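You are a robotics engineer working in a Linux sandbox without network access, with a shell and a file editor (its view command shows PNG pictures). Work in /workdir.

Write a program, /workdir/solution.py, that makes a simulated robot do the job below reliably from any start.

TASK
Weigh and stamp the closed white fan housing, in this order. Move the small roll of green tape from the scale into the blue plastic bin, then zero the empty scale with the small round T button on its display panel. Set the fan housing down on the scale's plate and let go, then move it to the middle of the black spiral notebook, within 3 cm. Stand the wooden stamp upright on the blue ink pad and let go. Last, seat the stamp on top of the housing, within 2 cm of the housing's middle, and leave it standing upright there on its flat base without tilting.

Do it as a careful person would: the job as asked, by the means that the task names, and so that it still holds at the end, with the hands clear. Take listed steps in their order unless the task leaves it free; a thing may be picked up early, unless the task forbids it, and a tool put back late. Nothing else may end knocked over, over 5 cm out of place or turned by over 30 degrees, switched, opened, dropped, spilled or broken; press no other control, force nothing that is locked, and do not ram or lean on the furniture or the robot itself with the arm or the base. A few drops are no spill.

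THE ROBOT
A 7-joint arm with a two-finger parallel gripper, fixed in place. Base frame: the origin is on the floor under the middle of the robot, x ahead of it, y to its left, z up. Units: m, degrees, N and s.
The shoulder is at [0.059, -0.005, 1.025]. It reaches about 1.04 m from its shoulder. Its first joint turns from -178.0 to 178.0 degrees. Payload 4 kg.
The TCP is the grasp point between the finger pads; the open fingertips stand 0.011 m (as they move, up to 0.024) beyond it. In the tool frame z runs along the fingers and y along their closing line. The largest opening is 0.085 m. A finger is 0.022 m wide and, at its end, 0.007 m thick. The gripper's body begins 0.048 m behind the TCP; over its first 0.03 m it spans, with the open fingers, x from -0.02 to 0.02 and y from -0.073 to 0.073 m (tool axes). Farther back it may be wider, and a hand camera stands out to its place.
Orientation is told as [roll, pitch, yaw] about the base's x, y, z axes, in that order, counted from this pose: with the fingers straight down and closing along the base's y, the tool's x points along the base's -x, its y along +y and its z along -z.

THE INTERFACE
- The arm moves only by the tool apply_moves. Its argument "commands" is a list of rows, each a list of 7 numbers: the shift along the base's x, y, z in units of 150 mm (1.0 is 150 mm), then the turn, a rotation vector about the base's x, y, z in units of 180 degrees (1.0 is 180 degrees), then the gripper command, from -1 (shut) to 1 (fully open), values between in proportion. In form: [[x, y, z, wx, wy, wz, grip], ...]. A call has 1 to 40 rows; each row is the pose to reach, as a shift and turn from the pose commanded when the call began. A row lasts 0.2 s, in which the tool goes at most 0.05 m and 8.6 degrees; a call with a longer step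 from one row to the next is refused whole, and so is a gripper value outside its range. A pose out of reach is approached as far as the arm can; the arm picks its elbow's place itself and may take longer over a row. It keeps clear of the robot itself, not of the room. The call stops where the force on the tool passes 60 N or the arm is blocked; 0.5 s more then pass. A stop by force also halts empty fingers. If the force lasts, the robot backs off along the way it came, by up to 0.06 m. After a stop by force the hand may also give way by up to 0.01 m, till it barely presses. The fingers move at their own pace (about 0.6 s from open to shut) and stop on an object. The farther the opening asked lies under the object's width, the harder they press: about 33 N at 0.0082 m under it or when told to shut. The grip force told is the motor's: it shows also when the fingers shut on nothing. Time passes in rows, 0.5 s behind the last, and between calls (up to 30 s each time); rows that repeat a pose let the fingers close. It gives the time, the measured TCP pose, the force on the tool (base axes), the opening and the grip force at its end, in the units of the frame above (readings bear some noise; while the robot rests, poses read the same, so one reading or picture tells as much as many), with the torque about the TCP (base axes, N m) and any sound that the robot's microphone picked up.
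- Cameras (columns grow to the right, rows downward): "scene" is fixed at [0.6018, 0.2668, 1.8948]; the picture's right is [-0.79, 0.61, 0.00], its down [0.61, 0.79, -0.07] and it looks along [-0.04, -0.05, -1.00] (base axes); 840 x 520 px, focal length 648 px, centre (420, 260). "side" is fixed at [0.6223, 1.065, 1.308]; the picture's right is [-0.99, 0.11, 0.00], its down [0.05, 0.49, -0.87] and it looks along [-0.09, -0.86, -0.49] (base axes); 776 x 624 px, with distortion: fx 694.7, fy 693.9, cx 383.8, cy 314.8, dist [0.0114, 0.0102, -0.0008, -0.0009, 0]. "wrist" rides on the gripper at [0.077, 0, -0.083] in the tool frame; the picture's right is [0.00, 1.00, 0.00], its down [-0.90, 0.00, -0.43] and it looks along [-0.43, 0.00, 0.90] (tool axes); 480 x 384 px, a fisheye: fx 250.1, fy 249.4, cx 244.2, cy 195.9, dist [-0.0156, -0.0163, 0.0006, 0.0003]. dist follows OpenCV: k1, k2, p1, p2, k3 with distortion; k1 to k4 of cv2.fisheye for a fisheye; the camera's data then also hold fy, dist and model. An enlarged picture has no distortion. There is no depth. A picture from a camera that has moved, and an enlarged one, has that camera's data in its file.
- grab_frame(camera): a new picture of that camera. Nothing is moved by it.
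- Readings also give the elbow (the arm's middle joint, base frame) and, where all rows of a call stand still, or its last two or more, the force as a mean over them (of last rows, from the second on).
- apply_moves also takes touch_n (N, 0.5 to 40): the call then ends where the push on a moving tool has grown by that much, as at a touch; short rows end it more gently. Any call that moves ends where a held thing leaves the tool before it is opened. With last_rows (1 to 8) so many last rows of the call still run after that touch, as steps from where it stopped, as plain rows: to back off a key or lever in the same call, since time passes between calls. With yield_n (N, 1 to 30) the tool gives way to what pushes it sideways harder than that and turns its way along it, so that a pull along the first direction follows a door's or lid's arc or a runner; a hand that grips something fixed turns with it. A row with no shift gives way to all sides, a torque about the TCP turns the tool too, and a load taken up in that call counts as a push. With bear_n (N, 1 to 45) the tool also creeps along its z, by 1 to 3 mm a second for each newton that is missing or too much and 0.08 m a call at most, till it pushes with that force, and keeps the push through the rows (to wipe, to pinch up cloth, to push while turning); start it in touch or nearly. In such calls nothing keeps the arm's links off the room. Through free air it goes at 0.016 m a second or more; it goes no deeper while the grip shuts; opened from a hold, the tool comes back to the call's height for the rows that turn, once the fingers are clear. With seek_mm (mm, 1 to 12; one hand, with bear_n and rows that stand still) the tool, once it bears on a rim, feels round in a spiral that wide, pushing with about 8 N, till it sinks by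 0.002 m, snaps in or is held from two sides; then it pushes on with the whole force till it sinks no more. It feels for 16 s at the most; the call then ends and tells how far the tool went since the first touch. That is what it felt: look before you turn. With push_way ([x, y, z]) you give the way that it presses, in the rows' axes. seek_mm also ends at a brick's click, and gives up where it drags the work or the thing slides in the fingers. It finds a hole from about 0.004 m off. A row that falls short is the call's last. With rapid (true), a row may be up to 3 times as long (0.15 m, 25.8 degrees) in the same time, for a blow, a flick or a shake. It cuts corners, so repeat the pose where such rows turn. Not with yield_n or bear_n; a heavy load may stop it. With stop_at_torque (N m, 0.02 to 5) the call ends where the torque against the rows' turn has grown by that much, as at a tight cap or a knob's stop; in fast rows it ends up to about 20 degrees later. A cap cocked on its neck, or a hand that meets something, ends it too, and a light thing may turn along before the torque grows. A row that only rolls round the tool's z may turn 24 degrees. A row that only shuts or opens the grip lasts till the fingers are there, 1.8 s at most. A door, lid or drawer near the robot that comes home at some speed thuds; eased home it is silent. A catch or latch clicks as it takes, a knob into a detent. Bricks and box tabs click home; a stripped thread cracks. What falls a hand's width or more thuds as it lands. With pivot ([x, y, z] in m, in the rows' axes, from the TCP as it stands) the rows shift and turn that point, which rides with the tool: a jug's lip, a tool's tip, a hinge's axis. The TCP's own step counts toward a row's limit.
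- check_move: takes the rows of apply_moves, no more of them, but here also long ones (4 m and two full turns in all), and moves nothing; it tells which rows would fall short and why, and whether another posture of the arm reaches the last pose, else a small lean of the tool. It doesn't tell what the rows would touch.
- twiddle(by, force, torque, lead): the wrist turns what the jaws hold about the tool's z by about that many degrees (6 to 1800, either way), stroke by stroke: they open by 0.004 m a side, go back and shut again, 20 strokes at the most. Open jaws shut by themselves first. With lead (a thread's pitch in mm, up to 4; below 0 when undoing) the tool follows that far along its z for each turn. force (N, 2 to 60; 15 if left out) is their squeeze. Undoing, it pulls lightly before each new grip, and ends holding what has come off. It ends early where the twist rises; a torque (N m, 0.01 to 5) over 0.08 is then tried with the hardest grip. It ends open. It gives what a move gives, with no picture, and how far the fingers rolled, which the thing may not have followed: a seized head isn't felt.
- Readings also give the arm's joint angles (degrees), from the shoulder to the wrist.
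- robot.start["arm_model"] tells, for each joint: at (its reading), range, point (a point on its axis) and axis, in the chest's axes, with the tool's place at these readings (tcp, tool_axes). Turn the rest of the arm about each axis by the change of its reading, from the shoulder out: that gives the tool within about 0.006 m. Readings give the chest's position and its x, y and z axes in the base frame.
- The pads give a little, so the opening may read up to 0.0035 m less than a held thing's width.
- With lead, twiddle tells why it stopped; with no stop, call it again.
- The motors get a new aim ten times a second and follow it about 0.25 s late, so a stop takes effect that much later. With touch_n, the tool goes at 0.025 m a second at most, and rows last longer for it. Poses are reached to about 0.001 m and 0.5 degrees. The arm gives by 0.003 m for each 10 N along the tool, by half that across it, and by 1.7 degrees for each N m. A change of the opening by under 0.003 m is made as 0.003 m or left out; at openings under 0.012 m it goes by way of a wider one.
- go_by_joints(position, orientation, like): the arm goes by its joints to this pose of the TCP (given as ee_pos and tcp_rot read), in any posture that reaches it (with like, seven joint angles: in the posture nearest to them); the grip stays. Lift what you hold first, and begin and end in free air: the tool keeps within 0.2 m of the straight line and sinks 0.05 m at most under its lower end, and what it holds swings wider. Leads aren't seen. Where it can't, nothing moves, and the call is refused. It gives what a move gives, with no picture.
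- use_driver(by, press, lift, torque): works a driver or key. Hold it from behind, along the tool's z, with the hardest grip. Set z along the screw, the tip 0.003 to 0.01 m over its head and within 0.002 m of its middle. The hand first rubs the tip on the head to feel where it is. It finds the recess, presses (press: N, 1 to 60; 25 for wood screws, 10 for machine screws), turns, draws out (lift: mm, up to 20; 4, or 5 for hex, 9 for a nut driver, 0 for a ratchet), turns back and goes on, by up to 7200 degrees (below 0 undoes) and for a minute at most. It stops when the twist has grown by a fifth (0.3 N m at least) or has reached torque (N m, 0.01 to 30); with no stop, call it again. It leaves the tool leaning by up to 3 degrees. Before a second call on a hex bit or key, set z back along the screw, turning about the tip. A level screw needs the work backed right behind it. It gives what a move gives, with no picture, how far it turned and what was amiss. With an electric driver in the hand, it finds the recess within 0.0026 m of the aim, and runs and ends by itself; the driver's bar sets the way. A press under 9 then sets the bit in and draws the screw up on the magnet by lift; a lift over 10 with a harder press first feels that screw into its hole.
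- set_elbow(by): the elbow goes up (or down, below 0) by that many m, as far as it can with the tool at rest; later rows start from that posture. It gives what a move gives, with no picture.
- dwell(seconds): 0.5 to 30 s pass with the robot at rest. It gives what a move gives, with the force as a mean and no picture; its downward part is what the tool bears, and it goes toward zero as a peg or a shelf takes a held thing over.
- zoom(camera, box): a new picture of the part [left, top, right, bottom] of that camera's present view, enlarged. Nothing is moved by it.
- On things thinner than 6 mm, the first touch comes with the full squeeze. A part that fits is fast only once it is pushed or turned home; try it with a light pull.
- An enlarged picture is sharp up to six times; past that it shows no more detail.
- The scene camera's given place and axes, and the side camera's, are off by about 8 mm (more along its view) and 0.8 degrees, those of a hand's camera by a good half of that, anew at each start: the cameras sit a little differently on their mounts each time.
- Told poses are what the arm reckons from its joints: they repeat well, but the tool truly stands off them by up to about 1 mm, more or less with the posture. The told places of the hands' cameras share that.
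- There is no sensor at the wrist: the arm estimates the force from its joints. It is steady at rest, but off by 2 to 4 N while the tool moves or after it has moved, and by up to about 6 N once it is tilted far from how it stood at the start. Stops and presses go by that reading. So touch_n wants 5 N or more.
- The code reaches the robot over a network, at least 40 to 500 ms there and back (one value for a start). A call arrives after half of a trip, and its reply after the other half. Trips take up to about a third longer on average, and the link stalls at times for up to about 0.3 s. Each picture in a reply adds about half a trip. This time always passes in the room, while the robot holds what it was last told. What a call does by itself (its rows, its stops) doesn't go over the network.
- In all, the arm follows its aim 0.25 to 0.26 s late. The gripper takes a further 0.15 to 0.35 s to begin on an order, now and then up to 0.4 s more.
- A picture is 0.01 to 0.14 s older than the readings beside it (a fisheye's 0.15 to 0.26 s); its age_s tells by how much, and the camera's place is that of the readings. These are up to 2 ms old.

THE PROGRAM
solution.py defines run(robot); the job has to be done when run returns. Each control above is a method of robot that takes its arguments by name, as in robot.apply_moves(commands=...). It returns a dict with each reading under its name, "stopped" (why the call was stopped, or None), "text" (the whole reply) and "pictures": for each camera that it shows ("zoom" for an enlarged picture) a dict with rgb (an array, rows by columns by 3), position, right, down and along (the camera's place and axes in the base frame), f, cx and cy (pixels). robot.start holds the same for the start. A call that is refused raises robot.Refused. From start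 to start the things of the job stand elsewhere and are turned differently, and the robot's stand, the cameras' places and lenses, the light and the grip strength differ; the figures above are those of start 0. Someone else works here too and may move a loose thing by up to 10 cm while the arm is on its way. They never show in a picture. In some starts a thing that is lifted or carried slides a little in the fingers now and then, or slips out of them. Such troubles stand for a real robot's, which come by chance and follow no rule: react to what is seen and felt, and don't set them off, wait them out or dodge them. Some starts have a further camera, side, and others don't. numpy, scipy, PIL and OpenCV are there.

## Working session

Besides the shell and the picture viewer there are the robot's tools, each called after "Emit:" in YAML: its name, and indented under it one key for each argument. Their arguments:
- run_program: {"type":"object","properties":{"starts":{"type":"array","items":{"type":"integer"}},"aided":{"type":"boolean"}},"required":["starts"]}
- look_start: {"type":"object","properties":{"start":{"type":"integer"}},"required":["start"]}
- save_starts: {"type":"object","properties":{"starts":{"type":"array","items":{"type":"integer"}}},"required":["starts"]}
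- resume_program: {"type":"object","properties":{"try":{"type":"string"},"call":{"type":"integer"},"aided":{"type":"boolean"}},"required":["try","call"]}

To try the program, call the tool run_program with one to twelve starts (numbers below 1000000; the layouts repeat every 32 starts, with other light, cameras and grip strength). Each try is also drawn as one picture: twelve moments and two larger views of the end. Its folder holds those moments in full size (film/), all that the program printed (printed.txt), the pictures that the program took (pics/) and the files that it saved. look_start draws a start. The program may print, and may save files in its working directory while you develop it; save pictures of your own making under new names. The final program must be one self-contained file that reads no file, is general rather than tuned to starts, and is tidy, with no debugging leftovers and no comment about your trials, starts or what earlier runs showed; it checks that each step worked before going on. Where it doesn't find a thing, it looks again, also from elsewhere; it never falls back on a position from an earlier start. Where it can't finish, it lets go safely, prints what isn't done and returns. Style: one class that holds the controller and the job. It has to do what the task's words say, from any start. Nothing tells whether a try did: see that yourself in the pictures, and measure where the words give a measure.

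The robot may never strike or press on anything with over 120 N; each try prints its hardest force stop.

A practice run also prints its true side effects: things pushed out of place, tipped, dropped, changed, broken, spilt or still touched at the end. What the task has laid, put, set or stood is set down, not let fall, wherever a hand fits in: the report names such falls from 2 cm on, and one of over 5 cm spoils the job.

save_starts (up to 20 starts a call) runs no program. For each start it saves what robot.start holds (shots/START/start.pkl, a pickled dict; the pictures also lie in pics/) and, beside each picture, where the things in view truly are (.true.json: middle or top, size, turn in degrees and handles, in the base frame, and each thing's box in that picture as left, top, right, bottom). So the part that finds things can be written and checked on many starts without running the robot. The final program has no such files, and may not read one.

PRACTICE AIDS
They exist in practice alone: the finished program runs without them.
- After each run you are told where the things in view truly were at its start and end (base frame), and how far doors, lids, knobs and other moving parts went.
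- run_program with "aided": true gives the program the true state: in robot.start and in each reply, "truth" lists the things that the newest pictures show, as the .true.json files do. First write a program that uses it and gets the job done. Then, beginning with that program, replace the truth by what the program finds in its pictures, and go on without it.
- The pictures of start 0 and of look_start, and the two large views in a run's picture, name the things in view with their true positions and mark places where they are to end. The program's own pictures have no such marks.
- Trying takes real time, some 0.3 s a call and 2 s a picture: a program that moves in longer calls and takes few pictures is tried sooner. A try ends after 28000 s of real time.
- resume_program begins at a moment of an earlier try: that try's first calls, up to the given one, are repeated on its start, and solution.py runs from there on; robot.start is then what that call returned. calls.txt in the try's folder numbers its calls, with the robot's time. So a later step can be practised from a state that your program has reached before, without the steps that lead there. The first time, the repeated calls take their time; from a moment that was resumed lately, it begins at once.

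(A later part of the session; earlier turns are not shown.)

View /tmp/m.png

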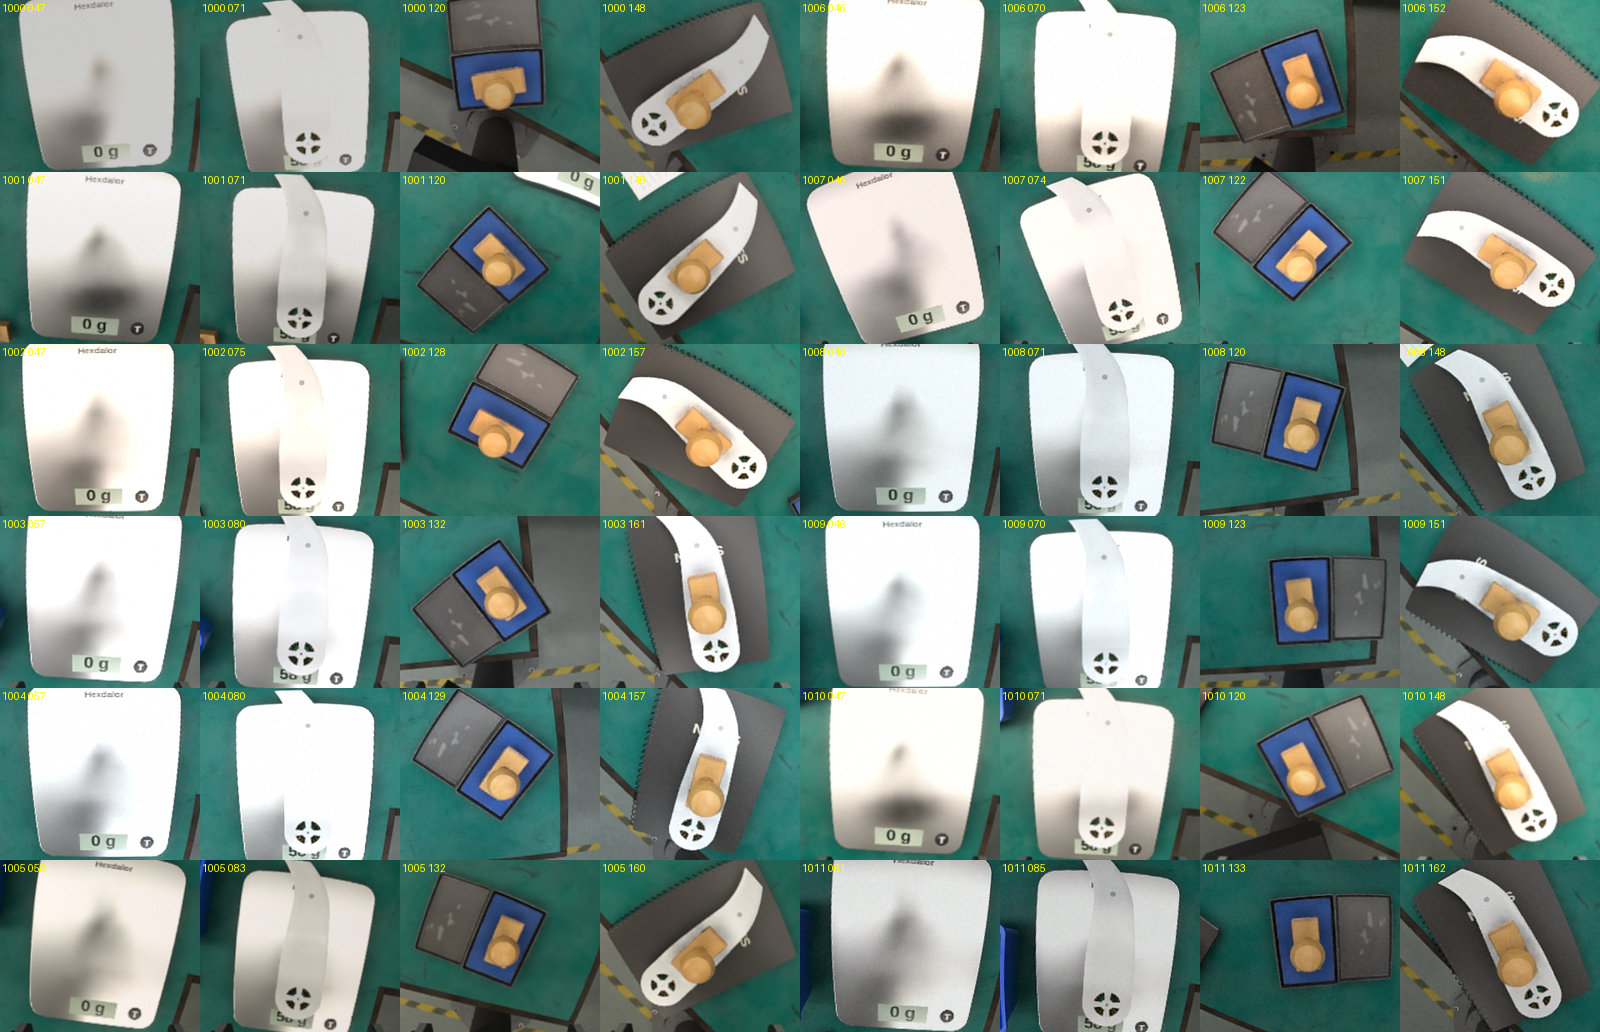

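Emit:
run_program:
  starts: [1012,1013,1014,1015,1016,1017,1018,1019,1020,1021]

```text
start 1012: the program ran to its end; ended at 279 s after 122 calls; force stops 0; side effects: none; picture: runs/028_start1012/film.png
truly, at the start (base frame, m): insulating tape middle [0.564, 0.494, 0.787], turned -45.0 degrees; parts bin middle [0.511, 0.722, 0.793], turned 104.0 degrees; bench scale tare button middle [0.529, 0.381, 0.779], slid to -0.0 (shut 0.0, open 0.002); closed fan housing middle [0.33, 0.58, 0.773], turned -45.0 degrees; bench scale pan top [0.564, 0.494, 0.778], turned -45.0 degrees; log book middle [0.063, 0.557, 0.766], turned 133.0 degrees; rubber stamp middle [0.2, 0.49, 0.798], turned -45.0 degrees; ink pad top [0.263, 0.359, 0.774], turned -60.0 degrees
truly, at the end (base frame, m): insulating tape middle [0.504, 0.715, 0.773], turned 26.0 degrees; parts bin middle [0.511, 0.722, 0.793], turned 104.0 degrees; bench scale tare button middle [0.529, 0.381, 0.779], slid to -0.0 (shut 0.0, open 0.002); closed fan housing middle [0.062, 0.559, 0.786], turned -137.0 degrees; bench scale pan top [0.564, 0.494, 0.778], turned -45.0 degrees; log book middle [0.063, 0.557, 0.766], turned 133.0 degrees; rubber stamp middle [0.059, 0.552, 0.837], turned -137.0 degrees; ink pad top [0.263, 0.359, 0.774], turned -60.0 degrees; fan wheel middle [0.014, 0.507, 0.785], turned to 0.8 degrees (shut 0.0, open 360.0); ink pad middle [0.294, 0.377, 0.768], turned -60.0 degrees; battery lead middle [0.078, 0.872, 0.762]; green-ringed battery plug middle [0.14, 0.887, 0.762], turned -8.0 degrees; lot card middle [-0.177, 0.813, 0.761], turned -45.0 degrees
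truly, parts that move: bench scale tare button slides from 0 (shut) to 2 (open) mm: -0 at the start, -0 to 2 on the way, -0 at the end; fan wheel turns from 0 (shut) to 360 (open) degrees: 0 at the start, 0 to 0.8 on the way, 0.8 at the end; speed dial turns from -50 (shut) to 50 (open) degrees: 0 at the start, 0 to 0 on the way, 0 at the end; emergency stop slides from 0 (shut) to 5 (open) mm: 0 at the start, 0 to 0 on the way, 0 at the end; reset button slides from 0 (shut) to 4 (open) mm: -0 at the start, -0 to -0 on the way, -0 at the end; packing carton left flap turns from 0 (shut) to 130 (open) degrees: 100 at the start, 100 to 100 on the way, 100 at the end; stop button slides from 0 (shut) to 4 (open) mm: -0 at the start, -0 to -0 on the way, -0 at the end; start button slides from 0 (shut) to 4 (open) mm: -0 at the start, -0 to -0 on the way, -0 at the end
The job is done.

start 1013: the program ran to its end; ended at 316 s after 126 calls; force stops 0; side effects: none; picture: runs/028_start1013/film.png
truly, at the start (base frame, m): insulating tape middle [0.698, -0.05, 0.787], turned -90.0 degrees; parts bin middle [0.53, 0.192, 0.793], turned -38.0 degrees; bench scale tare button middle [0.594, -0.105, 0.779], slid to -0.0 (shut 0.0, open 0.002); closed fan housing middle [0.677, 0.369, 0.773], turned -90.0 degrees; bench scale pan top [0.698, -0.05, 0.778], turned -90.0 degrees; log book middle [0.402, 0.471, 0.766], turned -8.0 degrees; rubber stamp middle [0.329, -0.033, 0.798], turned -90.0 degrees; ink pad top [0.352, 0.082, 0.774], turned -2.0 degrees; ink pad middle [0.353, 0.118, 0.768], turned -2.0 degrees; fan wheel middle [0.682, 0.3, 0.772], turned to 0.0 degrees (shut 0.0, open 360.0); bench scale middle [0.68, -0.05, 0.769],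 turned -90.0 degrees
truly, at the end (base frame, m): insulating tape middle [0.536, 0.199, 0.773], turned -99.0 degrees; parts bin middle [0.53, 0.192, 0.793], turned -38.0 degrees; bench scale tare button middle [0.594, -0.105, 0.779], slid to -0.0 (shut 0.0, open 0.002); closed fan housing middle [0.404, 0.471, 0.786], turned -98.0 degrees; bench scale pan top [0.698, -0.05, 0.778], turned -90.0 degrees; log book middle [0.402, 0.471, 0.766], turned -8.0 degrees; rubber stamp middle [0.407, 0.465, 0.837], turned 82.0 degrees; ink pad top [0.352, 0.082, 0.774], turned -2.0 degrees; fan wheel middle [0.4, 0.402, 0.785], turned to -0.1 degrees (shut 0.0, open 360.0); lot card middle [0.4, 0.7, 0.761], turned -90.0 degrees; battery lead middle [0.622, 0.562, 0.762]; battery lead middle [0.607, 0.652, 0.762]; green-ringed battery plug middle [0.677, 0.528, 0.762], turned -53.0 degrees; ink pad middle [0.353, 0.118, 0.768], turned -2.0 degrees; green-ringed battery middle [0.735, 0.58, 0.769], turned -177.0 degrees; battery lead middle [0.611, 0.749, 0.762]
truly, parts that move: bench scale tare button slides from 0 (shut) to 2 (open) mm: -0 at the start, -0 to 2 on the way, -0 at the end; fan wheel turns from 0 (shut) to 360 (open) degrees: 0 at the start, -0.1 to 0.6 on the way, -0.1 at the end; speed dial turns from -50 (shut) to 50 (open) degrees: 0 at the start, 0 to 0 on the way, 0 at the end; reset button slides from 0 (shut) to 4 (open) mm: -0 at the start, -0 to -0 on the way, -0 at the end; emergency stop slides from 0 (shut) to 5 (open) mm: 0 at the start, 0 to 0 on the way, 0 at the end; packing carton left flap turns from 0 (shut) to 130 (open) degrees: 100 at the start, 100 to 100 on the way, 100 at the end; stop button slides from 0 (shut) to 4 (open) mm: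 -0 at the start, -0 to -0 on the way, -0 at the end; start button slides from 0 (shut) to 4 (open) mm: -0 at the start, -0 to -0 on the way, -0 at the end
The job is done.

start 1014: the program ran to its end; ended at 309 s after 122 calls; force stops 0; side effects: none; picture: runs/028_start1014/film.png
truly, at the start (base frame, m): insulating tape middle [0.564, 0.494, 0.787], turned -45.0 degrees; parts bin middle [0.343, 0.614, 0.793], turned -156.0 degrees; bench scale tare button middle [0.529, 0.381, 0.779], slid to -0.0 (shut 0.0, open 0.002); closed fan housing middle [0.14, 0.739, 0.773], turned -45.0 degrees; bench scale pan top [0.564, 0.494, 0.778], turned -45.0 degrees; log book middle [0.014, 0.597, 0.766], turned -150.0 degrees; rubber stamp middle [0.213, 0.426, 0.798], turned -45.0 degrees; ink pad top [0.396, 0.33, 0.774], turned 129.0 degrees; ink pad middle [0.368, 0.307, 0.768], turned 129.0 degrees
truly, at the end (base frame, m): insulating tape middle [0.337, 0.631, 0.773], turned -41.0 degrees; parts bin middle [0.343, 0.614, 0.793], turned -156.0 degrees; bench scale tare button middle [0.529, 0.381, 0.779], slid to -0.0 (shut 0.0, open 0.002); closed fan housing middle [0.013, 0.596, 0.786], turned -60.0 degrees; bench scale pan top [0.564, 0.494, 0.778], turned -45.0 degrees; log book middle [0.014, 0.597, 0.766], turned -150.0 degrees; rubber stamp middle [0.02, 0.593, 0.837], turned -61.0 degrees; ink pad top [0.396, 0.33, 0.774], turned 129.0 degrees; fan wheel middle [0.052, 0.539, 0.785], turned to 0.2 degrees (shut 0.0, open 360.0); battery lead middle [0.078, 0.872, 0.762]; lot card middle [-0.177, 0.813, 0.761], turned -45.0 degrees; battery lead middle [0.003, 0.926, 0.762]
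truly, parts that move: bench scale tare button slides from 0 (shut) to 2 (open) mm: -0 at the start, -0 to 2 on the way, -0 at the end; packing carton front flap turns from 0 (shut) to 130 (open) degrees: 105 at the start, 105 to 105 on the way, 105 at the end; packing carton left flap turns from 0 (shut) to 130 (open) degrees: 100 at the start, 100 to 100 on the way, 100 at the end; fan wheel turns from 0 (shut) to 360 (open) degrees: 0 at the start, 0 to 0.6 on the way, 0.2 at the end; run button slides from 0 (shut) to 4 (open) mm: -0 at the start, -0 to -0 on the way, -0 at the end; mode dial turns from -60 (shut) to 60 (open) degrees: -60 at the start, -60 to -60 on the way, -60 at the end; power switch turns from 0 (shut) to 90 (open) degrees: 0 at the start, 0 to 0 on the way, 0 at the end; emergency stop slides from 0 (shut) to 5 (open) mm: 0 at the start, 0 to 0 on the way, 0 at the end
The job is done.

start 1015: the program ran to its end; ended at 310 s after 132 calls; force stops 0; side effects: none; picture: runs/028_start1015/film.png
truly, at the start (base frame, m): insulating tape middle [0.698, 0.05, 0.787], turned -90.0 degrees; parts bin middle [0.731, 0.282, 0.793], turned 83.0 degrees; bench scale tare button middle [0.594, -0.005, 0.779], slid to -0.0 (shut 0.0, open 0.002); closed fan housing middle [0.611, 0.465, 0.773], turned -90.0 degrees; bench scale pan top [0.698, 0.05, 0.778], turned -90.0 degrees; log book middle [0.424, 0.58, 0.766], turned -146.0 degrees; rubber stamp middle [0.399, 0.212, 0.798], turned -90.0 degrees; ink pad top [0.413, 0.045, 0.774], turned -16.0 degrees
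truly, at the end (base frame, m): insulating tape middle [0.748, 0.28, 0.773], turned -28.0 degrees; parts bin middle [0.731, 0.282, 0.793], turned 83.0 degrees; bench scale tare button middle [0.594, -0.005, 0.779], slid to -0.0 (shut 0.0, open 0.002); closed fan housing middle [0.423, 0.58, 0.786], turned -71.0 degrees; bench scale pan top [0.698, 0.05, 0.778], turned -90.0 degrees; log book middle [0.424, 0.58, 0.766], turned -146.0 degrees; rubber stamp middle [0.429, 0.575, 0.837], turned -71.0 degrees; ink pad top [0.413, 0.045, 0.774], turned -16.0 degrees; fan wheel middle [0.451, 0.516, 0.785], turned to 0.3 degrees (shut 0.0, open 360.0); battery lead middle [0.622, 0.662, 0.762]; lot card middle [0.4, 0.8, 0.761], turned -90.0 degrees; green-ringed battery plug middle [0.677, 0.628, 0.762], turned -53.0 degrees; battery lead middle [0.607, 0.752, 0.762]; white-ringed battery plug middle [0.628, 0.73, 0.762], turned 20.0 degrees; green-ringed battery middle [0.735, 0.68, 0.769], turned -177.0 degrees; battery lead middle [0.611, 0.849, 0.762]
truly, parts that move: bench scale tare button slides from 0 (shut) to 2 (open) mm: -0 at the start, -0 to 2 on the way, -0 at the end; packing carton left flap turns from 0 (shut) to 130 (open) degrees: 100 at the start, 100 to 100 on the way, 100 at the end; speed dial turns from -50 (shut) to 50 (open) degrees: 0 at the start, 0 to 0 on the way, 0 at the end; stop button slides from 0 (shut) to 4 (open) mm: -0 at the start, -0 to -0 on the way, -0 at the end; start button slides from 0 (shut) to 4 (open) mm: -0 at the start, -0 to -0 on the way, -0 at the end; packing carton front flap turns from 0 (shut) to 130 (open) degrees: 105 at the start, 105 to 105 on the way, 105 at the end; main switch turns from 0 (shut) to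 90 (open) degrees: 0 at the start, 0 to 0 on the way, 0 at the end; fan wheel turns from 0 (shut) to 360 (open) degrees: 0 at the start, 0 to 0.9 on the way, 0.3 at the end
The job is done.

start 1016: the program ran to its end; ended at 310 s after 130 calls; force stops 0; side effects: none; picture: runs/028_start1016/film.png
truly, at the start (base frame, m): insulating tape middle [0.698, 0.0, 0.787], turned -90.0 degrees; parts bin middle [0.756, 0.263, 0.793], turned -97.0 degrees; bench scale tare button middle [0.594, -0.055, 0.779], slid to -0.0 (shut 0.0, open 0.002); closed fan housing middle [0.581, 0.287, 0.773], turned -90.0 degrees; bench scale pan top [0.698, 0.0, 0.778], turned -90.0 degrees; log book middle [0.386, 0.473, 0.766], turned 148.0 degrees; rubber stamp middle [0.486, 0.287, 0.798], turned -90.0 degrees; ink pad top [0.395, -0.097, 0.774], turned 9.0 degrees
truly, at the end (base frame, m): insulating tape middle [0.737, 0.265, 0.773], turned -32.0 degrees; parts bin middle [0.756, 0.263, 0.793], turned -97.0 degrees; bench scale tare button middle [0.594, -0.055, 0.779], slid to -0.0 (shut 0.0, open 0.002); closed fan housing middle [0.385, 0.474, 0.786], turned -122.0 degrees; bench scale pan top [0.698, 0.0, 0.778], turned -90.0 degrees; log book middle [0.386, 0.473, 0.766], turned 148.0 degrees; rubber stamp middle [0.385, 0.467, 0.837], turned -123.0 degrees; ink pad top [0.395, -0.097, 0.774], turned 9.0 degrees; fan wheel middle [0.353, 0.413, 0.785], turned to 0.2 degrees (shut 0.0, open 360.0); battery lead middle [0.622, 0.612, 0.762]; lot card middle [0.4, 0.75, 0.761], turned -90.0 degrees; battery lead middle [0.607, 0.702, 0.762]; green-ringed battery middle [0.735, 0.63, 0.769], turned -177.0 degrees
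truly, parts that move: bench scale tare button slides from 0 (shut) to 2 (open) mm: -0 at the start, -0 to 2 on the way, -0 at the end; fan wheel turns from 0 (shut) to 360 (open) degrees: -0 at the start, -0 to 0.6 on the way, 0.2 at the end; speed dial turns from -50 (shut) to 50 (open) degrees: 0 at the start, 0 to 0 on the way, 0 at the end; emergency stop slides from 0 (shut) to 5 (open) mm: 0 at the start, 0 to 0 on the way, 0 at the end; reset button slides from 0 (shut) to 4 (open) mm: -0 at the start, -0 to -0 on the way, -0 at the end; packing carton left flap turns from 0 (shut) to 130 (open) degrees: 100 at the start, 100 to 100 on the way, 100 at the end; stop button slides from 0 (shut) to 4 (open) mm: -0 at the start, -0 to -0 on the way, -0 at the end; main switch turns from 0 (shut) to 90 (open) degrees: 0 at the start, 0 to 0 on the way, 0 at the end
The job is done.

start 1017: the program ran to its end; ended at 350 s after 130 calls; force stops 0; side effects: none; picture: runs/028_start1017/film.png
truly, at the start (base frame, m): insulating tape middle [0.698, 0.0, 0.787], turned -90.0 degrees; parts bin middle [0.732, 0.241, 0.793], turned 156.0 degrees; bench scale tare button middle [0.594, -0.055, 0.779], slid to -0.0 (shut 0.0, open 0.002); closed fan housing middle [0.652, 0.459, 0.773], turned -90.0 degrees; bench scale pan top [0.698, 0.0, 0.778], turned -90.0 degrees; log book middle [0.416, 0.545, 0.766], turned -45.0 degrees; rubber stamp middle [0.535, 0.352, 0.798], turned -90.0 degrees; ink pad top [0.361, 0.168, 0.774], turned -144.0 degrees; ink pad middle [0.382, 0.139, 0.768], turned -144.0 degrees; bench scale middle [0.68, 0.0, 0.769], turned -90.0 degrees
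truly, at the end (base frame, m): insulating tape middle [0.731, 0.261, 0.773], turned -108.0 degrees; parts bin middle [0.732, 0.241, 0.793], turned 156.0 degrees; bench scale tare button middle [0.594, -0.055, 0.779], slid to -0.0 (shut 0.0, open 0.002); closed fan housing middle [0.418, 0.543, 0.786], turned -135.0 degrees; bench scale pan top [0.698, 0.0, 0.778], turned -90.0 degrees; log book middle [0.416, 0.545, 0.766], turned -45.0 degrees; rubber stamp middle [0.416, 0.536, 0.837], turned -136.0 degrees; ink pad top [0.361, 0.168, 0.774], turned -144.0 degrees; fan wheel middle [0.372, 0.49, 0.785], turned to 0.4 degrees (shut 0.0, open 360.0); lot card middle [0.4, 0.75, 0.761], turned -90.0 degrees; battery lead middle [0.622, 0.612, 0.762]; battery lead middle [0.607, 0.702, 0.762]; white-ringed battery plug middle [0.627, 0.68, 0.762], turned 20.0 degrees; green-ringed battery plug middle [0.677, 0.578, 0.762], turned -53.0 degrees; green-ringed battery middle [0.735, 0.63, 0.769], turned -177.0 degrees; battery lead middle [0.611, 0.799, 0.762]
truly, parts that move: bench scale tare button slides from 0 (shut) to 2 (open) mm: -0 at the start, -0 to 2 on the way, -0 at the end; speed dial turns from -50 (shut) to 50 (open) degrees: 0 at the start, 0 to 0 on the way, 0 at the end; emergency stop slides from 0 (shut) to 5 (open) mm: 0 at the start, 0 to 0 on the way, 0 at the end; reset button slides from 0 (shut) to 4 (open) mm: -0 at the start, -0 to -0 on the way, -0 at the end; packing carton left flap turns from 0 (shut) to 130 (open) degrees: 100 at the start, 100 to 100 on the way, 100 at the end; stop button slides from 0 (shut) to 4 (open) mm: -0 at the start, -0 to -0 on the way, -0 at the end; start button slides from 0 (shut) to 4 (open) mm: -0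 at the start, -0 to -0 on the way, -0 at the end; main switch turns from 0 (shut) to 90 (open) degrees: 0 at the start, 0 to 0 on the way, 0 at the end
The job is done.

start 1018: the program ran to its end; ended at 308 s after 126 calls; force stops 0; side effects: none; picture: runs/028_start1018/film.png
truly, at the start (base frame, m): insulating tape middle [0.748, -0.05, 0.787], turned -90.0 degrees; parts bin middle [0.847, 0.15, 0.793], turned 55.0 degrees; bench scale tare button middle [0.644, -0.105, 0.779], slid to -0.0 (shut 0.0, open 0.002); closed fan housing middle [0.723, 0.384, 0.773], turned -90.0 degrees; bench scale pan top [0.748, -0.05, 0.778], turned -90.0 degrees; log book middle [0.44, 0.497, 0.766], turned -14.0 degrees; rubber stamp middle [0.368, 0.092, 0.798], turned -90.0 degrees; ink pad top [0.537, 0.116, 0.774], turned 70.0 degrees
truly, at the end (base frame, m): insulating tape middle [0.834, 0.155, 0.773], turned -62.0 degrees; parts bin middle [0.847, 0.15, 0.793], turned 55.0 degrees; bench scale tare button middle [0.644, -0.105, 0.779], slid to -0.0 (shut 0.0, open 0.002); closed fan housing middle [0.442, 0.497, 0.786], turned -105.0 degrees; bench scale pan top [0.748, -0.05, 0.778], turned -90.0 degrees; log book middle [0.44, 0.497, 0.766], turned -14.0 degrees; rubber stamp middle [0.444, 0.49, 0.837], turned -104.0 degrees; ink pad top [0.537, 0.116, 0.774], turned 70.0 degrees; fan wheel middle [0.43, 0.429, 0.785], turned to 0.8 degrees (shut 0.0, open 360.0); lot card middle [0.45, 0.7, 0.761], turned -90.0 degrees; battery lead middle [0.672, 0.562, 0.762]; battery lead middle [0.657, 0.652, 0.762]; white-ringed battery plug middle [0.677, 0.63, 0.762], turned 20.0 degrees; green-ringed battery plug middle [0.727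, 0.528, 0.762], turned -53.0 degrees; ink pad middle [0.503, 0.128, 0.768], turned 70.0 degrees; battery lead middle [0.661, 0.749, 0.762]
truly, parts that move: bench scale tare button slides from 0 (shut) to 2 (open) mm: -0 at the start, -0 to 2 on the way, -0 at the end; speed dial turns from -50 (shut) to 50 (open) degrees: 0 at the start, 0 to 0 on the way, 0 at the end; emergency stop slides from 0 (shut) to 5 (open) mm: 0 at the start, 0 to 0 on the way, 0 at the end; packing carton left flap turns from 0 (shut) to 130 (open) degrees: 100 at the start, 100 to 100 on the way, 100 at the end; stop button slides from 0 (shut) to 4 (open) mm: -0 at the start, -0 to -0 on the way, -0 at the end; start button slides from 0 (shut) to 4 (open) mm: -0 at the start, -0 to -0 on the way, -0 at the end; main switch turns from 0 (shut) to 90 (open) degrees: 0 at the start, 0 to 0 on the way, 0 at the end; fan wheel turns from 0 (shut) to 360 (open) degrees: 0 at the start, 0 to 0.8 on the way, 0.8 at the end
The job is done.

start 1019: the program ran to its end; ended at 275 s after 122 calls; force stops 0; side effects: none; picture: runs/028_start1019/film.png
truly, at the start (base frame, m): insulating tape middle [0.529, 0.6, 0.787], turned -45.0 degrees; parts bin middle [0.378, 0.819, 0.793], turned 172.0 degrees; bench scale tare button middle [0.494, 0.487, 0.779], slid to -0.0 (shut 0.0, open 0.002); closed fan housing middle [0.148, 0.825, 0.773], turned -45.0 degrees; bench scale pan top [0.529, 0.6, 0.778], turned -45.0 degrees; log book middle [0.069, 0.615, 0.766], turned 121.0 degrees; rubber stamp middle [0.356, 0.536, 0.798], turned -45.0 degrees; ink pad top [0.309, 0.375, 0.774], turned 172.0 degrees; ink pad middle [0.304, 0.34, 0.768], turned 172.0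 degrees
truly, at the end (base frame, m): insulating tape middle [0.366, 0.82, 0.773], turned 16.0 degrees; parts bin middle [0.378, 0.819, 0.793], turned 172.0 degrees; bench scale tare button middle [0.494, 0.487, 0.779], slid to -0.0 (shut 0.0, open 0.002); closed fan housing middle [0.067, 0.617, 0.786], turned -149.0 degrees; bench scale pan top [0.529, 0.6, 0.778], turned -45.0 degrees; log book middle [0.069, 0.615, 0.766], turned 121.0 degrees; rubber stamp middle [0.062, 0.61, 0.837], turned -150.0 degrees; ink pad top [0.309, 0.375, 0.774], turned 172.0 degrees; fan wheel middle [0.01, 0.577, 0.785], turned to 0.9 degrees (shut 0.0, open 360.0); ink pad middle [0.304, 0.34, 0.768], turned 172.0 degrees; battery lead middle [0.043, 0.978, 0.762]
truly, parts that move: bench scale tare button slides from 0 (shut) to 2 (open) mm: -0 at the start, -0 to 2 on the way, -0 at the end; speed dial turns from -50 (shut) to 50 (open) degrees: 0 at the start, 0 to 0 on the way, 0 at the end; packing carton left flap turns from 0 (shut) to 130 (open) degrees: 100 at the start, 100 to 100 on the way, 100 at the end; emergency stop slides from 0 (shut) to 5 (open) mm: 0 at the start, 0 to 0 on the way, 0 at the end; reset button slides from 0 (shut) to 4 (open) mm: -0 at the start, -0 to -0 on the way, -0 at the end; stop button slides from 0 (shut) to 4 (open) mm: -0 at the start, -0 to -0 on the way, -0 at the end; start button slides from 0 (shut) to 4 (open) mm: -0 at the start, -0 to -0 on the way, -0 at the end; fan wheel turns from 0 (shut) to 360 (open) degrees: 0 at the start, 0 to 0.9 on the way, 0.9 at the end
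The job is done.

start 1020: the program ran to its end; ended at 291 s after 126 calls; force stops 0; side effects: none; picture: runs/028_start1020/film.png
truly, at the start (base frame, m): insulating tape middle [0.748, 0.0, 0.787], turned -90.0 degrees; parts bin middle [0.746, 0.202, 0.793], turned -100.0 degrees; bench scale tare button middle [0.644, -0.055, 0.779], slid to -0.0 (shut 0.0, open 0.002); closed fan housing middle [0.553, 0.344, 0.773], turned -90.0 degrees; bench scale pan top [0.748, 0.0, 0.778], turned -90.0 degrees; log book middle [0.405, 0.435, 0.766], turned -179.0 degrees; rubber stamp middle [0.432, 0.206, 0.798], turned -90.0 degrees; ink pad top [0.406, -0.047, 0.774], turned -112.0 degrees; ink pad middle [0.44, -0.06, 0.768], turned -112.0 degrees; packing carton front flap middle [0.783, -0.33, 0.896], turned to 105.0 degrees (shut 0.0, open 130.0)
truly, at the end (base frame, m): insulating tape middle [0.756, 0.201, 0.773], turned -14.0 degrees; parts bin middle [0.746, 0.202, 0.793], turned -100.0 degrees; bench scale tare button middle [0.644, -0.055, 0.779], slid to -0.0 (shut 0.0, open 0.002); closed fan housing middle [0.404, 0.436, 0.786], turned -89.0 degrees; bench scale pan top [0.748, 0.0, 0.778], turned -90.0 degrees; log book middle [0.405, 0.435, 0.766], turned -179.0 degrees; rubber stamp middle [0.409, 0.429, 0.837], turned -87.0 degrees; ink pad top [0.406, -0.047, 0.774], turned -112.0 degrees; fan wheel middle [0.411, 0.366, 0.785], turned to 0.2 degrees (shut 0.0, open 360.0); lot card middle [0.45, 0.75, 0.761], turned -90.0 degrees; battery lead middle [0.672, 0.612, 0.762]; battery lead middle [0.657, 0.702, 0.762]
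truly, parts that move: bench scale tare button slides from 0 (shut) to 2 (open) mm: -0 at the start, -0 to 2 on the way, -0 at the end; packing carton front flap turns from 0 (shut) to 130 (open) degrees: 105 at the start, 105 to 105 on the way, 105 at the end; packing carton left flap turns from 0 (shut) to 130 (open) degrees: 100 at the start, 100 to 100 on the way, 100 at the end; emergency stop slides from 0 (shut) to 5 (open) mm: 0 at the start, 0 to 0 on the way, 0 at the end; reset button slides from 0 (shut) to 4 (open) mm: -0 at the start, -0 to -0 on the way, -0 at the end; speed dial turns from -50 (shut) to 50 (open) degrees: 0 at the start, 0 to 0 on the way, 0 at the end; stop button slides from 0 (shut) to 4 (open) mm: -0 at the start, -0 to -0 on the way, -0 at the end; start button slides from 0 (shut) to 4 (open) mm: -0 at the start, -0 to -0 on the way, -0 at the end
The job is done.

start 1021: the program ran to its end; ended at 274 s after 122 calls; force stops 0; side effects: none; picture: runs/028_start1021/film.png
truly, at the start (base frame, m): insulating tape middle [0.698, 0.05, 0.787], turned -90.0 degrees; parts bin middle [0.808, 0.256, 0.793], turned -114.0 degrees; bench scale tare button middle [0.594, -0.005, 0.779], slid to -0.0 (shut 0.0, open 0.002); closed fan housing middle [0.568, 0.327, 0.773], turned -90.0 degrees; bench scale pan top [0.698, 0.05, 0.778], turned -90.0 degrees; log book middle [0.379, 0.444, 0.766], turned -7.0 degrees; rubber stamp middle [0.464, 0.241, 0.798], turned -90.0 degrees; ink pad top [0.333, 0.099, 0.774], turned -91.0 degrees; ink pad middle [0.369, 0.099, 0.768], turned -91.0 degrees
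truly, at the end (base frame, m): insulating tape middle [0.789, 0.254, 0.773], turned -71.0 degrees; parts bin middle [0.808, 0.256, 0.793], turned -114.0 degrees; bench scale tare button middle [0.594, -0.005, 0.779], slid to -0.0 (shut 0.0, open 0.002); closed fan housing middle [0.381, 0.444, 0.786], turned -97.0 degrees; bench scale pan top [0.698, 0.05, 0.778], turned -90.0 degrees; log book middle [0.379, 0.444, 0.766], turned -7.0 degrees; rubber stamp middle [0.385, 0.437, 0.837], turned -98.0 degrees; ink pad top [0.333, 0.099, 0.774], turned -91.0 degrees; fan wheel middle [0.378, 0.375, 0.785], turned to 0.4 degrees (shut 0.0, open 360.0); ink pad middle [0.369, 0.099, 0.768], turned -91.0 degrees; battery lead middle [0.622, 0.662, 0.762]; lot card middle [0.4, 0.8, 0.761], turned -90.0 degrees; battery lead middle [0.607, 0.752, 0.762]
truly, parts that move: bench scale tare button slides from 0 (shut) to 2 (open) mm: -0 at the start, -0 to 2 on the way, -0 at the end; fan wheel turns from 0 (shut) to 360 (open) degrees: 0 at the start, 0 to 0.8 on the way, 0.4 at the end; packing carton left flap turns from 0 (shut) to 130 (open) degrees: 100 at the start, 100 to 100 on the way, 100 at the end; speed dial turns from -50 (shut) to 50 (open) degrees: 0 at the start, 0 to 0 on the way, 0 at the end; emergency stop slides from 0 (shut) to 5 (open) mm: 0 at the start, 0 to 0 on the way, 0 at the end; reset button slides from 0 (shut) to 4 (open) mm: -0 at the start, -0 to -0 on the way, -0 at the end; stop button slides from 0 (shut) to 4 (open) mm: -0 at the start, -0 to -0 on the way, -0 at the end; start button slides from 0 (shut) to 4 (open) mm: -0 at the start, -0 to -0 on the way, -0 at the end
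The job is done.
```

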